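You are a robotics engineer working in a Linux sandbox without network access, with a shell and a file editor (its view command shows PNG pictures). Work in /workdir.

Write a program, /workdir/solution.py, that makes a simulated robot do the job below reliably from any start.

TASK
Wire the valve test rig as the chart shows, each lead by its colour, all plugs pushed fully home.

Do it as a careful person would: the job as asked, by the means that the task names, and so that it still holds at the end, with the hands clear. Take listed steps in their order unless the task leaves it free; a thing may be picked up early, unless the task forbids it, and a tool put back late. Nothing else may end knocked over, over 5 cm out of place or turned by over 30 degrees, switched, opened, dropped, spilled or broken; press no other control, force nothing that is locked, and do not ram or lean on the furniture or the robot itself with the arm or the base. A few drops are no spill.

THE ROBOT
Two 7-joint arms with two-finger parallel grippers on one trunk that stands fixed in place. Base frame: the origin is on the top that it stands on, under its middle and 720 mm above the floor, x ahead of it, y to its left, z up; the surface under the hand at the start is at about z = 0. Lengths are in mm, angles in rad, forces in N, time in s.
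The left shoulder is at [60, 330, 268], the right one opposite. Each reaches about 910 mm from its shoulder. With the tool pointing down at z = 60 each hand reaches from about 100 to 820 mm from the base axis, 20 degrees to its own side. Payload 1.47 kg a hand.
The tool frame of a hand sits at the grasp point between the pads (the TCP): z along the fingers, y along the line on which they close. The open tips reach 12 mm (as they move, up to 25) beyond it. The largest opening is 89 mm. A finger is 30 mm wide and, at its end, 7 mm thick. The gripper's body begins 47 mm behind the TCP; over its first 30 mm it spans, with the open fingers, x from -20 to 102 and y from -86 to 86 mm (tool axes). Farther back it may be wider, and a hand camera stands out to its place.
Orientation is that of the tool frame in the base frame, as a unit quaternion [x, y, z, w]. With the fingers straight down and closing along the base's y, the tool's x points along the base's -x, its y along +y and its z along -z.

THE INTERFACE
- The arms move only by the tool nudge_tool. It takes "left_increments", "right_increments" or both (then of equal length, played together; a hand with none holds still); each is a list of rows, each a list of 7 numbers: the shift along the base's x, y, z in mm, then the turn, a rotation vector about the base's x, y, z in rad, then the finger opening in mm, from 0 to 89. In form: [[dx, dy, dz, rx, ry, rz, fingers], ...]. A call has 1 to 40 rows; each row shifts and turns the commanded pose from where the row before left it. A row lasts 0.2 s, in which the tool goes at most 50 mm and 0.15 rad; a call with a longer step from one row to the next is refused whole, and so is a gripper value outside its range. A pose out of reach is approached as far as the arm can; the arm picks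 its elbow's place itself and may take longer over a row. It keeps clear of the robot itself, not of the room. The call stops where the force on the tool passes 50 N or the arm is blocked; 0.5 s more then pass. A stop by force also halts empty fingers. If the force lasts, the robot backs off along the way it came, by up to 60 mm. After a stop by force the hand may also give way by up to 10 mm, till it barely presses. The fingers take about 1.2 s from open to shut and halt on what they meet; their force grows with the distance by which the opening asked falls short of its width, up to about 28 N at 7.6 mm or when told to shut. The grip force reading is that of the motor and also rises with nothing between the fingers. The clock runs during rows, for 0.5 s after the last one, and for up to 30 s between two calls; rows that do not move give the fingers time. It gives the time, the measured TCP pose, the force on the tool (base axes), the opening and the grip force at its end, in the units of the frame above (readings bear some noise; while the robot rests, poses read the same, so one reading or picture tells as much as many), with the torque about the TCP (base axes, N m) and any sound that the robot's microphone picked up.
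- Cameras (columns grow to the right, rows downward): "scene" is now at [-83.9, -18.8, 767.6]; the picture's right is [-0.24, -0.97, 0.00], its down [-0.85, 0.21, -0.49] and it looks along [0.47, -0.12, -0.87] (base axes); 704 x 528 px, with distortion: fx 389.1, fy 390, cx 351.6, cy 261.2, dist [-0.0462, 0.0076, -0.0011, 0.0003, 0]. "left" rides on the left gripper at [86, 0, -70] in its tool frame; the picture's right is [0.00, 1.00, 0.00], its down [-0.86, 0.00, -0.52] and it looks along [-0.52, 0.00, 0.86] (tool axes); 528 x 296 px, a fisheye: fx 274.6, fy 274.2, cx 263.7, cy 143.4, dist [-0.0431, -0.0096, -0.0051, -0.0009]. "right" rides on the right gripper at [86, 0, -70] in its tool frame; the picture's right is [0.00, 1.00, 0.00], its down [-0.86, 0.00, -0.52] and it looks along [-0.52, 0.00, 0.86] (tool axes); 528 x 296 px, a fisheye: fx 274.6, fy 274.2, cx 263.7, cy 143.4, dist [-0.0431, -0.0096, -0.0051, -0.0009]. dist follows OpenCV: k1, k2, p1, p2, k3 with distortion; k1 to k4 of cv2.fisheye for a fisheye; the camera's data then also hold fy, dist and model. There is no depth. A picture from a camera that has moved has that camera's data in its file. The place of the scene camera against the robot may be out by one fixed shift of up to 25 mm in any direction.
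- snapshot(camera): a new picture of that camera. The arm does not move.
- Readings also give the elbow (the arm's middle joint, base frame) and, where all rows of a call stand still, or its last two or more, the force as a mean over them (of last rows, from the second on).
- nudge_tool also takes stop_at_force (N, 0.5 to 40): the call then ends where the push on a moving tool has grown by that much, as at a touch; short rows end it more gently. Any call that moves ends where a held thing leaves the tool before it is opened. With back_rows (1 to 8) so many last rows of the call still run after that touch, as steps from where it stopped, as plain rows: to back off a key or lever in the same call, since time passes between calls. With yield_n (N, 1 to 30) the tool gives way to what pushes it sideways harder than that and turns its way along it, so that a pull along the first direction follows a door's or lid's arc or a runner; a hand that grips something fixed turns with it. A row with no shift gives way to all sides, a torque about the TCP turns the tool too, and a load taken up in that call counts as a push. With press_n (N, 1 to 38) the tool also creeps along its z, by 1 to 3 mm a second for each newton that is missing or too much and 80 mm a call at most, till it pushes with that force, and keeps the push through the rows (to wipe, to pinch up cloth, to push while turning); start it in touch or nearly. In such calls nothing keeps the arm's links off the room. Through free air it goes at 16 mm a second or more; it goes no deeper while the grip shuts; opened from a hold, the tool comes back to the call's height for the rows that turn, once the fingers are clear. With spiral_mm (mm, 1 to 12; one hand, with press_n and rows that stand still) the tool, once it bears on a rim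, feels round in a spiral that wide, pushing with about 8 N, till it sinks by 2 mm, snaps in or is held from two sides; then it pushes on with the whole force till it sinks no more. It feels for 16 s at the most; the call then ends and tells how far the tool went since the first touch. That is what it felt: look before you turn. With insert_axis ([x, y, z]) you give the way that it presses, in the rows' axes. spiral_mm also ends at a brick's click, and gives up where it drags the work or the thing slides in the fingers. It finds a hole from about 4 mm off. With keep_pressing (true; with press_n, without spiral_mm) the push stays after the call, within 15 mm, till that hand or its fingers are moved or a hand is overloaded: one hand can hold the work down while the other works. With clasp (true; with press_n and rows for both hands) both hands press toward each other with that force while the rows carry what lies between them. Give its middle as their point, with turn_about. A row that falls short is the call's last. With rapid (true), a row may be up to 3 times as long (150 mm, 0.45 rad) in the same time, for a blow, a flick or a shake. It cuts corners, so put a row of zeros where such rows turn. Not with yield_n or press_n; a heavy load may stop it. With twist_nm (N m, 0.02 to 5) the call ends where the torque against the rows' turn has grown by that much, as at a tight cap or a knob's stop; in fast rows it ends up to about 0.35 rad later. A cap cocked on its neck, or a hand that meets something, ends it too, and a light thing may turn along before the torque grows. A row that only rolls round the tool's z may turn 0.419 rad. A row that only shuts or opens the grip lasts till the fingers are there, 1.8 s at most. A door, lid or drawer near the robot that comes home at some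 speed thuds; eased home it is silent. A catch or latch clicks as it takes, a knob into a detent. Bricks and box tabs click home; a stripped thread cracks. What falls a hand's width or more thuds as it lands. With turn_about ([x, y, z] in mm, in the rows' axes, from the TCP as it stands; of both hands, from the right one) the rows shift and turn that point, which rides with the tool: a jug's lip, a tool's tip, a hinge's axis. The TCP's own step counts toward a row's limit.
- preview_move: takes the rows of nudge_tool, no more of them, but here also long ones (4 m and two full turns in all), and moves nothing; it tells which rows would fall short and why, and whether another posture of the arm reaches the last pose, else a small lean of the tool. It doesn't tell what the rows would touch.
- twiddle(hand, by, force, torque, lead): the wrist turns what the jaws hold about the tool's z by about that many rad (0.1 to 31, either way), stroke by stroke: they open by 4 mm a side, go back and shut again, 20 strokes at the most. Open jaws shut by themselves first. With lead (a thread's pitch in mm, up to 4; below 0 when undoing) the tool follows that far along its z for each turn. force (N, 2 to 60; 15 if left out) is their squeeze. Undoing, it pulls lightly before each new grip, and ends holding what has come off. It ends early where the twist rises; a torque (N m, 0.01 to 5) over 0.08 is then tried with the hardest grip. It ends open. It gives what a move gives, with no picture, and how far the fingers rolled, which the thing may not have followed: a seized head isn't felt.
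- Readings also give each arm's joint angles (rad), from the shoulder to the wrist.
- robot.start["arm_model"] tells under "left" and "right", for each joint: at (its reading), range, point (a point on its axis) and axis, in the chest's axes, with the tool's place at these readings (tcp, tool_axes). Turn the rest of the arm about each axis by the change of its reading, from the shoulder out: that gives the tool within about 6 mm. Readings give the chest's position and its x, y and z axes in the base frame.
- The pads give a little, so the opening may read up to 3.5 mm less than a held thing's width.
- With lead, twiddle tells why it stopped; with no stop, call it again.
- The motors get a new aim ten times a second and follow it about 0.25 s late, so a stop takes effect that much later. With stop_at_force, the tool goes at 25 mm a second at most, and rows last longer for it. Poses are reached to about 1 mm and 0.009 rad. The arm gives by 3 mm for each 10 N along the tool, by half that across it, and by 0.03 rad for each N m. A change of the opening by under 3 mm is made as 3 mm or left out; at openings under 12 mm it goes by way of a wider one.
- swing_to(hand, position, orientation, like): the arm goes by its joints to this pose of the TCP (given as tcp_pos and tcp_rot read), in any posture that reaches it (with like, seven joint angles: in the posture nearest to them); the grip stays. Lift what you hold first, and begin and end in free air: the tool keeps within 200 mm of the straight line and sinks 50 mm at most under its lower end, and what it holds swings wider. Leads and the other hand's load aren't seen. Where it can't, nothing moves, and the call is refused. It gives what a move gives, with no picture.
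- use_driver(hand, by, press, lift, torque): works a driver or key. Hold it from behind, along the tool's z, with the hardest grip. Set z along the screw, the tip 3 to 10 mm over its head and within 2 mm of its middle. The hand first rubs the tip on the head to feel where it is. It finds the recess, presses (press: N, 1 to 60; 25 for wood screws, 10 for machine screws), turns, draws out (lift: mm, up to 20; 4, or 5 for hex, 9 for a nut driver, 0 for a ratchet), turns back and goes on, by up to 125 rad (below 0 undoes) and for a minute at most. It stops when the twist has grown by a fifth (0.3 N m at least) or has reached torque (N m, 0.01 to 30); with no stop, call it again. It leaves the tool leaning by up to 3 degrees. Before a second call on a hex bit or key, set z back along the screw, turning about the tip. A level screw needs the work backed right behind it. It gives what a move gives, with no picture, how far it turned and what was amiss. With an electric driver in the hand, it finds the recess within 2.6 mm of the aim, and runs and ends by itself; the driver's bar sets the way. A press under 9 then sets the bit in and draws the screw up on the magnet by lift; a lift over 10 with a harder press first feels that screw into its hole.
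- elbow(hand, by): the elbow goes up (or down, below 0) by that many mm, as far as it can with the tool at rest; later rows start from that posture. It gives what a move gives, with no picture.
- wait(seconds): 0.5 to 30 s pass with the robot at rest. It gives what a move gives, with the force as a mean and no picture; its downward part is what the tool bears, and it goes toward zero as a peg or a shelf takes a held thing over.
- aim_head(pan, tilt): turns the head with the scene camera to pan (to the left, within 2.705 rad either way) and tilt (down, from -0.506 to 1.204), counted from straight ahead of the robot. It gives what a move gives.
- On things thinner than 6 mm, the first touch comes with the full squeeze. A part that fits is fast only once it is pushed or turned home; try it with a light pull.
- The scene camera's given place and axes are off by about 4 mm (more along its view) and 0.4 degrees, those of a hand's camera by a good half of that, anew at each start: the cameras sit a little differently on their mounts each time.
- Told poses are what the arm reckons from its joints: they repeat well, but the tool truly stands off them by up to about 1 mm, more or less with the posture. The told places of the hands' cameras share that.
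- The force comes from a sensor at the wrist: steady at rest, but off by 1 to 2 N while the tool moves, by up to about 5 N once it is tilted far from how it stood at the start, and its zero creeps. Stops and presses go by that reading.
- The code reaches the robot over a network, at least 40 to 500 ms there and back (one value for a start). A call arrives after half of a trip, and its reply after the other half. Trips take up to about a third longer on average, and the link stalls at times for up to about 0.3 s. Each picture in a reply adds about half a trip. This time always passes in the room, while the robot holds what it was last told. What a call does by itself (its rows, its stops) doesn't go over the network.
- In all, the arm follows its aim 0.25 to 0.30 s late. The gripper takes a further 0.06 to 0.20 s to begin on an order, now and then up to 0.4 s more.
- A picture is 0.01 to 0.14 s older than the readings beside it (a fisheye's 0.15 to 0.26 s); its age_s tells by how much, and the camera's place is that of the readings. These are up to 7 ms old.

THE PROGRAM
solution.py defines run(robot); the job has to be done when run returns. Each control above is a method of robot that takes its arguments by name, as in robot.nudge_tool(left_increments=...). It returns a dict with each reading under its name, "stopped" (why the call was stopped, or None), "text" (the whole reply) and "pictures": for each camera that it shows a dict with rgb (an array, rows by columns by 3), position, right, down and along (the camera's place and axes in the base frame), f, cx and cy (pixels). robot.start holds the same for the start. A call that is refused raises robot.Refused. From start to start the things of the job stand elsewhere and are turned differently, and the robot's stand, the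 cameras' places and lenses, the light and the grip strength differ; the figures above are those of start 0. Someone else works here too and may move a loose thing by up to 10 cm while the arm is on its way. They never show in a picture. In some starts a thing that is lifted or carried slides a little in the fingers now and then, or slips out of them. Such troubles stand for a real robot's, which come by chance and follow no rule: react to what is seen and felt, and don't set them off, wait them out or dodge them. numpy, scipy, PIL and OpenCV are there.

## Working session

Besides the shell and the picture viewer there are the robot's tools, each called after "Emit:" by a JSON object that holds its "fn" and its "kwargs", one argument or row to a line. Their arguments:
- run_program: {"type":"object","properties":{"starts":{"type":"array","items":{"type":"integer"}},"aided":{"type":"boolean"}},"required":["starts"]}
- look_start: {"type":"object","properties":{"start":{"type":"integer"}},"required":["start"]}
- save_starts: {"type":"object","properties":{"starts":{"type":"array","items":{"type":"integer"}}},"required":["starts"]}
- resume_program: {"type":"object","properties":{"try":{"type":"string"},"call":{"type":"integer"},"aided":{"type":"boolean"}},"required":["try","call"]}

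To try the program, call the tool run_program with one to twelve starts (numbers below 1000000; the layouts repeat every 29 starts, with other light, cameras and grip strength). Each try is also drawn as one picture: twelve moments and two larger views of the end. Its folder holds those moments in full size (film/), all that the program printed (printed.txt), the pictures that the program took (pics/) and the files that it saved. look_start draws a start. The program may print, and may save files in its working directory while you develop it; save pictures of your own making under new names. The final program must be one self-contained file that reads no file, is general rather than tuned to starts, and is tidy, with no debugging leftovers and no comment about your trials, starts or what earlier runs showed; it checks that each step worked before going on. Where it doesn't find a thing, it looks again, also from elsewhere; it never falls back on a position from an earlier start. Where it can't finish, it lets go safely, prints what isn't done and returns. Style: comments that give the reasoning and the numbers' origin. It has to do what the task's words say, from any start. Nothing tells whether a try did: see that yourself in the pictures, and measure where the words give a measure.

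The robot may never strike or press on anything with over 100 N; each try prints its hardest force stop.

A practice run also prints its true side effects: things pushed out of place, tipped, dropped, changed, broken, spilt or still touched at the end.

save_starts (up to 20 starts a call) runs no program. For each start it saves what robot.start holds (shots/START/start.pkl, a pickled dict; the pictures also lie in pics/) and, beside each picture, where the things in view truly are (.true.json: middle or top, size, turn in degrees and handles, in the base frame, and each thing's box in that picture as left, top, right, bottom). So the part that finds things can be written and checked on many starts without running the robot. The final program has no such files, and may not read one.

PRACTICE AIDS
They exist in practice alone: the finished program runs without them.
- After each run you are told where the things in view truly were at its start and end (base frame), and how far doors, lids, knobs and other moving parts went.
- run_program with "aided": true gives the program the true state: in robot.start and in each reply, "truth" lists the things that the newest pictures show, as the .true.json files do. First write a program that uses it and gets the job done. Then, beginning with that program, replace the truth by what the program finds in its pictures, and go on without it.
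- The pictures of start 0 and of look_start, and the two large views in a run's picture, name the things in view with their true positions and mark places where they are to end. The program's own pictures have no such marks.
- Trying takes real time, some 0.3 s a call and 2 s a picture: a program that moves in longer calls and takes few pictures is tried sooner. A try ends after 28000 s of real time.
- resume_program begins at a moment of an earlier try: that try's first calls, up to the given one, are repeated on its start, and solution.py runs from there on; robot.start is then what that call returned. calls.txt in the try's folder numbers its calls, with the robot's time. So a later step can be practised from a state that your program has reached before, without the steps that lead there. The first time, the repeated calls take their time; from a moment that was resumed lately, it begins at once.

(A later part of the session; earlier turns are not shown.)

Emit:
{"fn": "run_program", "kwargs": {
  "starts": [227,228,229,230,231,239,241,246,251,253,254,261]
}}

```text
start 227: the program ran to its end; ended at 1487 s after 1191 calls; force stops 0; side effects: none; picture: runs/053_start227/film.png
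truly, at the start (base frame, mm): black lead middle [240.0, -334.0, 3.0]; black plug middle [290.0, -152.0, 8.0], turned 151.0 degrees; black plug middle [193.0, -516.0, 8.0], turned 27.0 degrees; black lead middle [201.0, 147.0, 3.0]; black plug middle [242.0, -36.0, 8.0], turned 177.0 degrees; black plug middle [158.0, 331.0, 8.0], turned -176.0 degrees; red lead middle [365.0, 196.0, 4.0]; red plug middle [374.0, 22.0, 7.0], turned -3.0 degrees; red plug middle [370.0, 369.0, 7.0], turned 169.0 degrees; red lead middle [232.0, -375.0, 4.0]; red plug middle [216.0, -199.0, 7.0], turned 5.0 degrees; red plug middle [244.0, -553.0, 7.0], turned -176.0 degrees; teal lead middle [354.0, 214.0, 4.0]; teal plug middle [323.0, 36.0, 7.0], turned 2.0 degrees; teal plug middle [412.0, 385.0, 7.0], turned 160.0 degrees; yellow lead middle [380.0, -243.0, 3.0]
truly, at the end (base frame, mm): black lead middle [325.0, -226.0, 21.0]; black plug middle [419.0, -155.0, 40.0], turned -87.0 degrees; black plug middle [419.0, -315.0, 40.0], turned -91.0 degrees; black lead middle [326.0, 41.0, 35.0]; black plug middle [419.0, -65.0, 40.0], turned 94.0 degrees; black plug middle [419.0, 140.0, 40.0], turned -88.0 degrees; red lead middle [316.0, 75.0, 21.0]; red plug middle [409.0, 24.0, 40.0], turned -99.0 degrees; red plug middle [409.0, 95.0, 40.0], turned -88.0 degrees; red lead middle [322.0, -201.0, 20.0]; red plug middle [409.0, -110.0, 40.0], turned -86.0 degrees; red plug middle [409.0, -270.0, 40.0], turned 100.0 degrees; teal lead middle [339.0, 104.0, 27.0]; teal plug middle [411.0, -20.0, 40.0], turned 94.0 degrees; teal plug middle [411.0, 227.0, 40.0], turned -90.0 degrees; yellow lead middle [343.0, -289.0, 23.0]
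LIGHT: the fingers did not get down to the mat
VALVE B HEAT: the fingers did not get down to the mat
VALVE B HEAT: the right arm was held up
CAMERA TRIGGER: the plug did not go into its socket
VALVE B HEAT: the right arm was held up
All twelve plugs are home.

start 228: the program ran to its end; ended at 1199 s after 910 calls; force stops 0; side effects: none; picture: runs/053_start228/film.png
truly, at the start (base frame, mm): black lead middle [303.0, -360.0, 4.0]; black plug middle [318.0, -172.0, 8.0], turned -2.0 degrees; black plug middle [295.0, -548.0, 8.0], turned 172.0 degrees; black lead middle [238.0, 154.0, 4.0]; black plug middle [227.0, -34.0, 8.0], turned -17.0 degrees; black plug middle [252.0, 342.0, 8.0], turned 176.0 degrees; red lead middle [363.0, 135.0, 3.0]; red plug middle [356.0, -43.0, 7.0], turned 172.0 degrees; red plug middle [367.0, 313.0, 7.0], turned 163.0 degrees; red lead middle [370.0, -441.0, 3.0]; red plug middle [321.0, -270.0, 7.0], turned 66.0 degrees; red plug middle [416.0, -613.0, 7.0], turned 57.0 degrees; teal lead middle [223.0, 50.0, 3.0]; teal plug middle [266.0, -126.0, 7.0], turned 29.0 degrees; teal plug middle [179.0, 225.0, 7.0], turned 179.0 degrees; yellow lead middle [302.0, -375.0, 3.0]
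truly, at the end (base frame, mm): black lead middle [320.0, -277.0, 28.0]; black plug middle [419.0, -205.0, 40.0], turned 93.0 degrees; black plug middle [419.0, -365.0, 40.0], turned -89.0 degrees; black lead middle [327.0, -9.0, 24.0]; black plug middle [419.0, -115.0, 40.0], turned 91.0 degrees; black plug middle [419.0, 90.0, 40.0], turned 87.0 degrees; red lead middle [314.0, 25.0, 25.0]; red plug middle [409.0, -25.0, 40.0], turned -139.0 degrees; red plug middle [409.0, 45.0, 40.0], turned -89.0 degrees; red lead middle [338.0, -266.0, 23.0]; red plug middle [409.0, -160.0, 40.0], turned 65.0 degrees; red plug middle [409.0, -320.0, 40.0], turned -85.0 degrees; teal lead middle [339.0, 55.0, 27.0]; teal plug middle [411.0, -70.0, 40.0], turned 108.0 degrees; teal plug middle [411.0, 177.0, 40.0], turned -84.0 degrees; yellow lead middle [325.0, -356.0, 30.0]
VALVE B DRIVE: the fingers did not take hold cleanly
All twelve plugs are home.

start 229: the program ran to its end; ended at 1110 s after 901 calls; force stops 0; side effects: none; picture: runs/053_start229/film.png
truly, at the start (base frame, mm): black lead middle [174.0, -210.0, 3.0]; black plug middle [182.0, -22.0, 8.0], turned 8.0 degrees; black plug middle [165.0, -399.0, 8.0], turned 35.0 degrees; black lead middle [160.0, 84.0, 3.0]; black plug middle [137.0, -103.0, 8.0], turned -2.0 degrees; black plug middle [181.0, 272.0, 8.0], turned 168.0 degrees; red lead middle [365.0, 167.0, 3.0]; red plug middle [342.0, -9.0, 7.0], turned 167.0 degrees; red plug middle [386.0, 345.0, 7.0], turned 158.0 degrees; red lead middle [156.0, -146.0, 9.0]; red plug middle [99.0, 22.0, 7.0], turned -165.0 degrees; red plug middle [198.0, -320.0, 7.0], turned 17.0 degrees; teal lead middle [273.0, 227.0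, 3.0]; teal plug middle [293.0, 47.0, 7.0], turned 25.0 degrees; teal plug middle [251.0, 406.0, 7.0], turned -179.0 degrees; yellow lead middle [317.0, -244.0, 3.0]
truly, at the end (base frame, mm): black lead middle [320.0, -193.0, 22.0]; black plug middle [419.0, -105.0, 40.0], turned 84.0 degrees; black plug middle [419.0, -266.0, 40.0], turned 97.0 degrees; black lead middle [337.0, 68.0, 37.0]; black plug middle [419.0, -16.0, 40.0], turned -107.0 degrees; black plug middle [419.0, 189.0, 40.0], turned -90.0 degrees; red lead middle [314.0, 121.0, 25.0]; red plug middle [409.0, 74.0, 40.0], turned -99.0 degrees; red plug middle [409.0, 145.0, 40.0], turned -90.0 degrees; red lead middle [356.0, -103.0, 36.0]; red plug middle [409.0, -61.0, 41.0], turned 95.0 degrees; red plug middle [409.0, -220.0, 40.0], turned -91.0 degrees; teal lead middle [339.0, 154.0, 27.0]; teal plug middle [411.0, 30.0, 40.0], turned -115.0 degrees; teal plug middle [411.0, 277.0, 40.0], turned -91.0 degrees; yellow lead middle [327.0, -255.0, 24.0]
VALVE B HEAT: the fingers did not get down to the mat
All twelve plugs are home.

start 230: the program ran to its end; ended at 1101 s after 865 calls; force stops 0; side effects: none; picture: runs/053_start230/film.png
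truly, at the start (base frame, mm): black lead middle [307.0, -334.0, 3.0]; black plug middle [311.0, -146.0, 8.0], turned 8.0 degrees; black plug middle [301.0, -522.0, 8.0], turned 41.0 degrees; black lead middle [223.0, 153.0, 3.0]; black plug middle [197.0, -34.0, 8.0], turned 156.0 degrees; black plug middle [247.0, 340.0, 8.0], turned 164.0 degrees; red lead middle [350.0, 188.0, 5.0]; red plug middle [342.0, 13.0, 7.0], turned 175.0 degrees; red plug middle [369.0, 361.0, 7.0], turned -17.0 degrees; red lead middle [134.0, -155.0, 3.0]; red plug middle [107.0, 21.0, 7.0], turned 64.0 degrees; red plug middle [160.0, -332.0, 7.0], turned 49.0 degrees; teal lead middle [374.0, 262.0, 3.0]; teal plug middle [334.0, 87.0, 7.0], turned -4.0 degrees; teal plug middle [411.0, 439.0, 7.0], turned 165.0 degrees; yellow lead middle [275.0, -227.0, 3.0]
truly, at the end (base frame, mm): black lead middle [325.0, -203.0, 25.0]; black plug middle [419.0, -105.0, 40.0], turned -73.0 degrees; black plug middle [419.0, -265.0, 40.0], turned -91.0 degrees; black lead middle [326.0, 91.0, 32.0]; black plug middle [419.0, -15.0, 40.0], turned 95.0 degrees; black plug middle [419.0, 190.0, 40.0], turned -90.0 degrees; red lead middle [321.0, 141.0, 22.0]; red plug middle [409.0, 74.0, 40.0], turned -91.0 degrees; red plug middle [409.0, 145.0, 40.0], turned -89.0 degrees; red lead middle [319.0, -148.0, 30.0]; red plug middle [409.0, -60.0, 40.0], turned 84.0 degrees; red plug middle [409.0, -220.0, 40.0], turned 110.0 degrees; teal lead middle [340.0, 154.0, 24.0]; teal plug middle [411.0, 30.0, 40.0], turned 94.0 degrees; teal plug middle [411.0, 277.0, 40.0], turned -87.0 degrees; yellow lead middle [327.0, -249.0, 24.0]
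All twelve plugs are home.

start 231: the program ran to its end; ended at 1352 s after 1025 calls; force stops 0; side effects: none; picture: runs/053_start231/film.png
truly, at the start (base frame, mm): black lead middle [290.0, -414.0, 3.0]; black plug middle [281.0, -225.0, 8.0], turned 10.0 degrees; black plug middle [297.0, -602.0, 8.0], turned 152.0 degrees; black lead middle [150.0, 6.0, 3.0]; black plug middle [181.0, -179.0, 8.0], turned 174.0 degrees; black plug middle [116.0, 192.0, 8.0], turned -179.0 degrees; red lead middle [367.0, 56.0, 3.0]; red plug middle [388.0, -120.0, 7.0], turned -179.0 degrees; red plug middle [343.0, 233.0, 7.0], turned 176.0 degrees; red lead middle [276.0, -351.0, 4.0]; red plug middle [321.0, -179.0, 7.0], turned -14.0 degrees; red plug middle [224.0, -522.0, 7.0], turned 164.0 degrees; teal lead middle [384.0, 143.0, 4.0]; teal plug middle [340.0, -30.0, 7.0], turned -31.0 degrees; teal plug middle [424.0, 318.0, 7.0], turned 166.0 degrees; yellow lead middle [380.0, -432.0, 3.0]
truly, at the end (base frame, mm): black lead middle [319.0, -295.0, 25.0]; black plug middle [419.0, -205.0, 40.0], turned -79.0 degrees; black plug middle [419.0, -365.0, 40.0], turned -93.0 degrees; black lead middle [326.0, -9.0, 28.0]; black plug middle [419.0, -115.0, 40.0], turned 96.0 degrees; black plug middle [419.0, 90.0, 40.0], turned -89.0 degrees; red lead middle [319.0, 17.0, 22.0]; red plug middle [409.0, -26.0, 40.0], turned -89.0 degrees; red plug middle [409.0, 45.0, 40.0], turned 87.0 degrees; red lead middle [320.0, -249.0, 23.0]; red plug middle [409.0, -160.0, 40.0], turned 86.0 degrees; red plug middle [409.0, -320.0, 40.0], turned -92.0 degrees; teal lead middle [339.0, 52.0, 30.0]; teal plug middle [411.0, -70.0, 40.0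], turned -90.0 degrees; teal plug middle [411.0, 177.0, 40.0], turned -89.0 degrees; yellow lead middle [327.0, -357.0, 24.0]
LIGHT: the plug did not go into its socket
All twelve plugs are home.

start 239: the program ran to its end; ended at 1165 s after 962 calls; force stops 0; side effects: none; picture: runs/053_start239/film.png
truly, at the start (base frame, mm): black lead middle [247.0, -372.0, 3.0]; black plug middle [225.0, -184.0, 8.0], turned 16.0 degrees; black plug middle [268.0, -559.0, 8.0], turned 49.0 degrees; black lead middle [117.0, 74.0, 3.0]; black plug middle [99.0, -113.0, 8.0], turned 159.0 degrees; black plug middle [133.0, 262.0, 8.0], turned 166.0 degrees; red lead middle [327.0, 49.0, 3.0]; red plug middle [319.0, -129.0, 7.0], turned 172.0 degrees; red plug middle [333.0, 227.0, 7.0], turned 163.0 degrees; red lead middle [196.0, -249.0, 3.0]; red plug middle [213.0, -72.0, 7.0], turned 48.0 degrees; red plug middle [178.0, -427.0, 7.0], turned 35.0 degrees; teal lead middle [196.0, 24.0, 3.0]; teal plug middle [141.0, -148.0, 7.0], turned 0.0 degrees; teal plug middle [250.0, 197.0, 7.0], turned 157.0 degrees; yellow lead middle [286.0, -267.0, 3.0]
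truly, at the end (base frame, mm): black lead middle [268.0, -293.0, 30.0]; black plug middle [369.0, -206.0, 40.0], turned 68.0 degrees; black plug middle [369.0, -366.0, 40.0], turned -90.0 degrees; black lead middle [276.0, -9.0, 28.0]; black plug middle [369.0, -115.0, 40.0], turned 163.0 degrees; black plug middle [369.0, 90.0, 40.0], turned -88.0 degrees; red lead middle [265.0, 26.0, 22.0]; red plug middle [359.0, -26.0, 40.0], turned 107.0 degrees; red plug middle [359.0, 45.0, 40.0], turned -79.0 degrees; red lead middle [268.0, -248.0, 31.0]; red plug middle [359.0, -161.0, 40.0], turned 8.0 degrees; red plug middle [359.0, -321.0, 40.0], turned -92.0 degrees; teal lead middle [290.0, 54.0, 27.0]; teal plug middle [361.0, -70.0, 40.0], turned -95.0 degrees; teal plug middle [361.0, 177.0, 40.0], turned -90.0 degrees; yellow lead middle [294.0, -343.0, 31.0]
All twelve plugs are home.

start 241: the program ran to its end; ended at 1765 s after 1111 calls; force stops 0; side effects: none; picture: runs/053_start241/film.png
truly, at the start (base frame, mm): black lead middle [252.0, -153.0, 3.0]; black plug middle [230.0, 34.0, 8.0], turned 16.0 degrees; black plug middle [272.0, -341.0, 8.0], turned 49.0 degrees; black lead middle [180.0, 377.0, 3.0]; black plug middle [174.0, 189.0, 8.0], turned 163.0 degrees; black plug middle [183.0, 566.0, 8.0], turned 170.0 degrees; red lead middle [352.0, 404.0, 3.0]; red plug middle [332.0, 228.0, 7.0], turned 168.0 degrees; red plug middle [370.0, 582.0, 7.0], turned 159.0 degrees; red lead middle [162.0, -80.0, 3.0]; red plug middle [144.0, 97.0, 7.0], turned 61.0 degrees; red plug middle [178.0, -258.0, 7.0], turned 46.0 degrees; teal lead middle [257.0, 334.0, 3.0]; teal plug middle [248.0, 153.0, 7.0], turned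 15.0 degrees; teal plug middle [264.0, 514.0, 7.0], turned 172.0 degrees; yellow lead middle [345.0, -128.0, 3.0]
truly, at the end (base frame, mm): black lead middle [268.0, -39.0, 24.0]; black plug middle [369.0, 45.0, 40.0], turned -53.0 degrees; black plug middle [369.0, -115.0, 40.0], turned -92.0 degrees; black lead middle [281.0, 247.0, 33.0]; black plug middle [369.0, 135.0, 40.0], turned 97.0 degrees; black plug middle [369.0, 339.0, 40.0], turned -88.0 degrees; red lead middle [277.0, 279.0, 29.0]; red plug middle [359.0, 224.0, 40.0], turned -94.0 degrees; red plug middle [359.0, 295.0, 40.0], turned -90.0 degrees; red lead middle [273.0, -3.0, 24.0]; red plug middle [359.0, 89.0, 40.0], turned -61.0 degrees; red plug middle [359.0, -71.0, 40.0], turned -91.0 degrees; teal lead middle [284.0, 298.0, 39.0]; teal plug middle [361.0, 180.0, 40.0], turned -94.0 degrees; teal plug middle [361.0, 427.0, 40.0], turned -85.0 degrees; yellow lead middle [279.0, -106.0, 23.0]
DRIVE B: no room for the fingers
All twelve plugs are home.

start 246: the program ran to its end; ended at 3292 s after 2516 calls; force stops 0; side effects: none; picture: runs/053_start246/film.png
truly, at the start (base frame, mm): black lead middle [233.0, -380.0, 3.0]; black plug middle [187.0, -198.0, 8.0], turned 24.0 degrees; black plug middle [278.0, -563.0, 8.0], turned 55.0 degrees; black lead middle [217.0, 136.0, 3.0]; black plug middle [204.0, -52.0, 8.0], turned 160.0 degrees; black plug middle [228.0, 324.0, 8.0], turned 168.0 degrees; red lead middle [312.0, -6.0, 3.0]; red plug middle [283.0, -182.0, 7.0], turned 168.0 degrees; red plug middle [339.0, 170.0, 7.0], turned 153.0 degrees; red lead middle [261.0, -243.0, 3.0]; red plug middle [258.0, -64.0, 7.0], turned 38.0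 degrees; red plug middle [262.0, -421.0, 7.0], turned 24.0 degrees; teal lead middle [359.0, 95.0, 3.0]; teal plug middle [329.0, -84.0, 7.0], turned 10.0 degrees; teal plug middle [386.0, 273.0, 7.0], turned 165.0 degrees; yellow lead middle [345.0, -411.0, 3.0]
truly, at the end (base frame, mm): black lead middle [320.0, -294.0, 24.0]; black plug middle [419.0, -205.0, 40.0], turned 79.0 degrees; black plug middle [419.0, -365.0, 40.0], turned -95.0 degrees; black lead middle [337.0, 3.0, 33.0]; black plug middle [419.0, -115.0, 40.0], turned -91.0 degrees; black plug middle [419.0, 90.0, 40.0], turned 88.0 degrees; red lead middle [345.0, 11.0, 32.0]; red plug middle [409.0, -25.0, 40.0], turned -88.0 degrees; red plug middle [409.0, 45.0, 40.0], turned 90.0 degrees; red lead middle [360.0, -187.0, 40.0]; red plug middle [408.0, -159.0, 40.0], turned -94.0 degrees; red plug middle [409.0, -319.0, 40.0], turned 87.0 degrees; teal lead middle [365.0, 26.0, 43.0]; teal plug middle [411.0, -71.0, 40.0], turned -91.0 degrees; teal plug middle [411.0, 177.0, 40.0], turned -88.0 degrees; yellow lead middle [327.0, -357.0, 24.0]
VALVE B HEAT: the fingers did not get down to the mat
LIGHT POWER: the fingers did not get down to the mat
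LIGHT POWER: the lead snagged
LIGHT POWER: the lead snagged
LIGHT POWER: the lead snagged
LIGHT POWER: the lead snagged
LIGHT POWER: the lead snagged
LIGHT POWER: the lead snagged
LIGHT POWER: the lead snagged
LIGHT POWER: the lead snagged
LIGHT POWER: the lead snagged
LIGHT POWER: the lead snagged
LIGHT POWER: no way on for the left arm
LIGHT POWER: the lead snagged
LIGHT POWER: the lead snagged
LIGHT POWER: the lead snagged
LIGHT POWER: no way on for the right arm
All twelve plugs are home.

start 251: the program ran to its end; ended at 1503 s after 1015 calls; force stops 0; side effects: none; picture: runs/053_start251/film.png
truly, at the start (base frame, mm): black lead middle [252.0, -441.0, 3.0]; black plug middle [268.0, -253.0, 8.0], turned 2.0 degrees; black plug middle [236.0, -629.0, 8.0], turned 13.0 degrees; black lead middle [119.0, -49.0, 3.0]; black plug middle [80.0, -233.0, 8.0], turned 153.0 degrees; black plug middle [155.0, 136.0, 8.0], turned 160.0 degrees; red lead middle [342.0, -51.0, 3.0]; red plug middle [342.0, -228.0, 7.0], turned 175.0 degrees; red plug middle [340.0, 128.0, 7.0], turned 165.0 degrees; red lead middle [189.0, -326.0, 3.0]; red plug middle [203.0, -149.0, 7.0], turned 51.0 degrees; red plug middle [174.0, -504.0, 7.0], turned 36.0 degrees; teal lead middle [325.0, 124.0, 3.0]; teal plug middle [286.0, -53.0, 7.0], turned 6.0 degrees; teal plug middle [363.0, 300.0, 7.0], turned 162.0 degrees; yellow lead middle [291.0, -342.0, 3.0]
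truly, at the end (base frame, mm): black lead middle [275.0, -354.0, 24.0]; black plug middle [369.0, -256.0, 40.0], turned 86.0 degrees; black plug middle [369.0, -416.0, 40.0], turned -90.0 degrees; black lead middle [276.0, -59.0, 29.0]; black plug middle [369.0, -165.0, 40.0], turned -94.0 degrees; black plug middle [369.0, 39.0, 40.0], turned -86.0 degrees; red lead middle [265.0, -25.0, 23.0]; red plug middle [358.0, -76.0, 39.0], turned -105.0 degrees; red plug middle [359.0, -5.0, 40.0], turned -88.0 degrees; red lead middle [269.0, -299.0, 27.0]; red plug middle [359.0, -211.0, 40.0], turned 76.0 degrees; red plug middle [359.0, -371.0, 40.0], turned 110.0 degrees; teal lead middle [290.0, 4.0, 26.0]; teal plug middle [361.0, -120.0, 40.0], turned 91.0 degrees; teal plug middle [361.0, 127.0, 40.0], turned 88.0 degrees; yellow lead middle [276.0, -400.0, 23.0]
LIGHT: the fingers did not get down to the mat
All twelve plugs are home.

start 253: the program ran to its end; ended at 1175 s after 949 calls; force stops 0; side effects: none; picture: runs/053_start253/film.png
truly, at the start (base frame, mm): black lead middle [275.0, -302.0, 3.0]; black plug middle [279.0, -113.0, 8.0], turned 8.0 degrees; black plug middle [269.0, -490.0, 8.0], turned 84.0 degrees; black lead middle [171.0, 122.0, 3.0]; black plug middle [112.0, -57.0, 8.0], turned 147.0 degrees; black plug middle [228.0, 302.0, 8.0], turned 154.0 degrees; red lead middle [383.0, 143.0, 3.0]; red plug middle [388.0, -35.0, 7.0], turned 178.0 degrees; red plug middle [375.0, 321.0, 7.0], turned 5.0 degrees; red lead middle [195.0, -212.0, 3.0]; red plug middle [204.0, -34.0, 7.0], turned 51.0 degrees; red plug middle [184.0, -390.0, 7.0], turned 35.0 degrees; teal lead middle [358.0, 217.0,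 7.0]; teal plug middle [313.0, 41.0, 7.0], turned 168.0 degrees; teal plug middle [387.0, 395.0, 7.0], turned -10.0 degrees; yellow lead middle [260.0, -208.0, 4.0]
truly, at the end (base frame, mm): black lead middle [321.0, -196.0, 21.0]; black plug middle [419.0, -106.0, 40.0], turned -67.0 degrees; black plug middle [419.0, -266.0, 40.0], turned -90.0 degrees; black lead middle [324.0, 92.0, 39.0]; black plug middle [419.0, -15.0, 40.0], turned 111.0 degrees; black plug middle [419.0, 189.0, 40.0], turned -89.0 degrees; red lead middle [319.0, 116.0, 35.0]; red plug middle [409.0, 74.0, 40.0], turned -78.0 degrees; red plug middle [409.0, 145.0, 40.0], turned -90.0 degrees; red lead middle [319.0, -148.0, 26.0]; red plug middle [409.0, -61.0, 40.0], turned -55.0 degrees; red plug middle [409.0, -221.0, 40.0], turned -92.0 degrees; teal lead middle [340.0, 155.0, 28.0]; teal plug middle [411.0, 30.0, 40.0], turned -91.0 degrees; teal plug middle [411.0, 277.0, 40.0], turned -89.0 degrees; yellow lead middle [326.0, -253.0, 27.0]
VALVE B DRIVE: the fingers did not take hold cleanly
All twelve plugs are home.

start 254: the program ran to its end; ended at 1137 s after 932 calls; force stops 0; side effects: none; picture: runs/053_start254/film.png
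truly, at the start (base frame, mm): black lead middle [172.0, -187.0, 3.0]; black plug middle [193.0, 2.0, 8.0], turned 0.0 degrees; black plug middle [166.0, -374.0, 8.0], turned 78.0 degrees; black lead middle [167.0, 127.0, 3.0]; black plug middle [150.0, -60.0, 8.0], turned 161.0 degrees; black plug middle [182.0, 316.0, 8.0], turned 167.0 degrees; red lead middle [383.0, 166.0, 3.0]; red plug middle [393.0, -12.0, 7.0], turned 166.0 degrees; red plug middle [370.0, 344.0, 7.0], turned 171.0 degrees; red lead middle [205.0, -270.0, 3.0]; red plug middle [194.0, -92.0, 7.0], turned 63.0 degrees; red plug middle [215.0, -448.0, 7.0], turned 43.0 degrees; teal lead middle [389.0, 283.0, 4.0]; teal plug middle [376.0, 105.0, 7.0], turned 90.0 degrees; teal plug middle [374.0, 462.0, 7.0], turned 179.0 degrees; yellow lead middle [340.0, -195.0, 3.0]
truly, at the end (base frame, mm): black lead middle [321.0, -175.0, 20.0]; black plug middle [419.0, -105.0, 40.0], turned 86.0 degrees; black plug middle [419.0, -265.0, 40.0], turned -92.0 degrees; black lead middle [326.0, 91.0, 30.0]; black plug middle [419.0, -15.0, 40.0], turned -92.0 degrees; black plug middle [419.0, 189.0, 40.0], turned -89.0 degrees; red lead middle [317.0, 115.0, 23.0]; red plug middle [408.0, 74.0, 40.0], turned -90.0 degrees; red plug middle [409.0, 145.0, 40.0], turned -90.0 degrees; red lead middle [325.0, -160.0, 23.0]; red plug middle [409.0, -61.0, 40.0], turned 88.0 degrees; red plug middle [409.0, -221.0, 40.0], turned 93.0 degrees; teal lead middle [339.0, 152.0, 30.0]; teal plug middle [411.0, 30.0, 40.0], turned 89.0 degrees; teal plug middle [411.0, 277.0, 40.0], turned 90.0 degrees; yellow lead middle [343.0, -242.0, 23.0]
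LIGHT: the lead is not where it was seen
LIGHT: the fingers did not get down to the mat
VALVE B HEAT: the fingers did not get down to the mat
All twelve plugs are home.

start 261: the program ran to its end; ended at 1096 s after 807 calls; force stops 0; side effects: none; picture: runs/053_start261/film.png
truly, at the start (base frame, mm): black lead middle [288.0, -375.0, 3.0]; black plug middle [298.0, -186.0, 8.0], turned 7.0 degrees; black plug middle [277.0, -563.0, 8.0], turned 39.0 degrees; black lead middle [202.0, 99.0, 3.0]; black plug middle [197.0, -89.0, 8.0], turned 163.0 degrees; black plug middle [203.0, 288.0, 8.0], turned 171.0 degrees; red lead middle [375.0, 128.0, 3.0]; red plug middle [364.0, -50.0, 7.0], turned 171.0 degrees; red plug middle [384.0, 306.0, 7.0], turned 162.0 degrees; red lead middle [164.0, -257.0, 3.0]; red plug middle [160.0, -78.0, 7.0], turned 56.0 degrees; red plug middle [166.0, -435.0, 7.0], turned 41.0 degrees; teal lead middle [291.0, 119.0, 3.0]; teal plug middle [268.0, -60.0, 7.0], turned 11.0 degrees; teal plug middle [313.0, 298.0, 7.0], turned 167.0 degrees; yellow lead middle [363.0, -415.0, 3.0]
truly, at the end (base frame, mm): black lead middle [320.0, -294.0, 24.0]; black plug middle [419.0, -205.0, 40.0], turned 88.0 degrees; black plug middle [419.0, -365.0, 40.0], turned -92.0 degrees; black lead middle [325.0, -8.0, 35.0]; black plug middle [419.0, -115.0, 40.0], turned -173.0 degrees; black plug middle [419.0, 90.0, 40.0], turned -88.0 degrees; red lead middle [314.0, 25.0, 22.0]; red plug middle [409.0, -26.0, 40.0], turned -95.0 degrees; red plug middle [409.0, 45.0, 40.0], turned -89.0 degrees; red lead middle [319.0, -248.0, 26.0]; red plug middle [409.0, -160.0, 40.0], turned -59.0 degrees;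 red plug middle [409.0, -320.0, 40.0], turned -89.0 degrees; teal lead middle [339.0, 54.0, 27.0]; teal plug middle [411.0, -70.0, 40.0], turned -95.0 degrees; teal plug middle [411.0, 177.0, 40.0], turned -89.0 degrees; yellow lead middle [327.0, -357.0, 24.0]
VALVE B HEAT: the right arm was held up
VALVE B HEAT: the right arm was held up
All twelve plugs are home.
```

```bash
cd /workdir && md5sum solution.py && cp solution.py final_v10.py && ls runs/053_start246 && ls runs/053_start246/pics | tail -14 && cat t72.py
```

```text
d9d166dd69416b1da0c332ec4b90d582  solution.py
calls.txt
film
film.png
pics
printed.txt
solution.py
956_left.json
956_left.png
959_left.json
959_left.png
976_scene.json
976_scene.png
978_left.json
978_left.png
980_right.json
980_right.png
988_left.json
988_left.png
991_left.json
991_left.png
from dev import *
ims=[]
for d in sys.argv[1:]:
    rig,M,view=load_run(d)
    ns=[n for n,m in M.items() if 'inspect' in m['who']][-4:]
    for n in ns: ims.append(label(bright(cv2.resize(view(n).picture['rgb'][10:230,80:450],None,fx=1.1,fy=1.1)),d[-3:]))
save('a.png',tile(ims,4))
```

View /workdir/runs/053_start246/film.png

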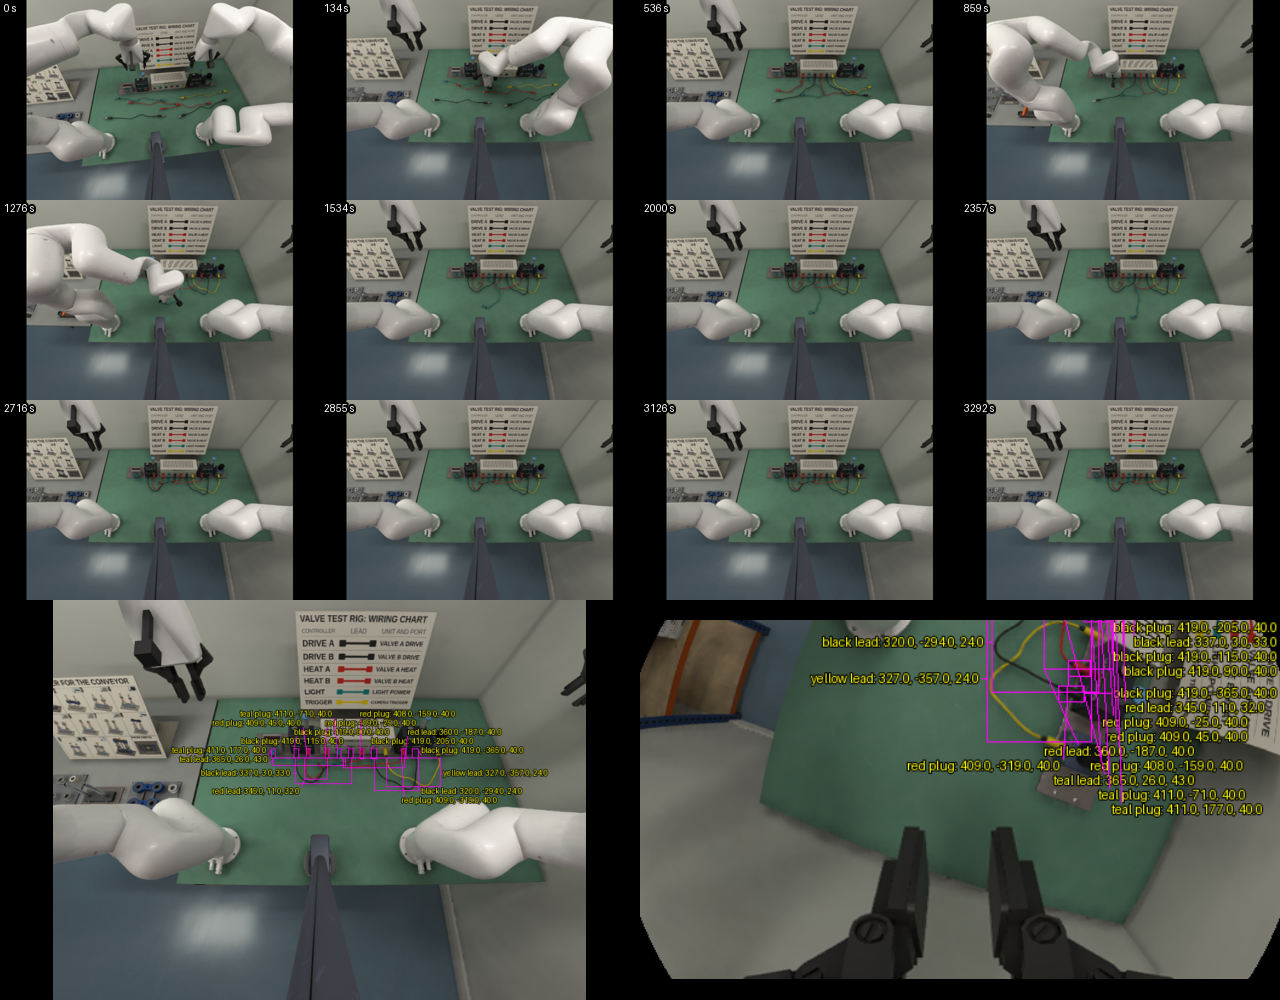

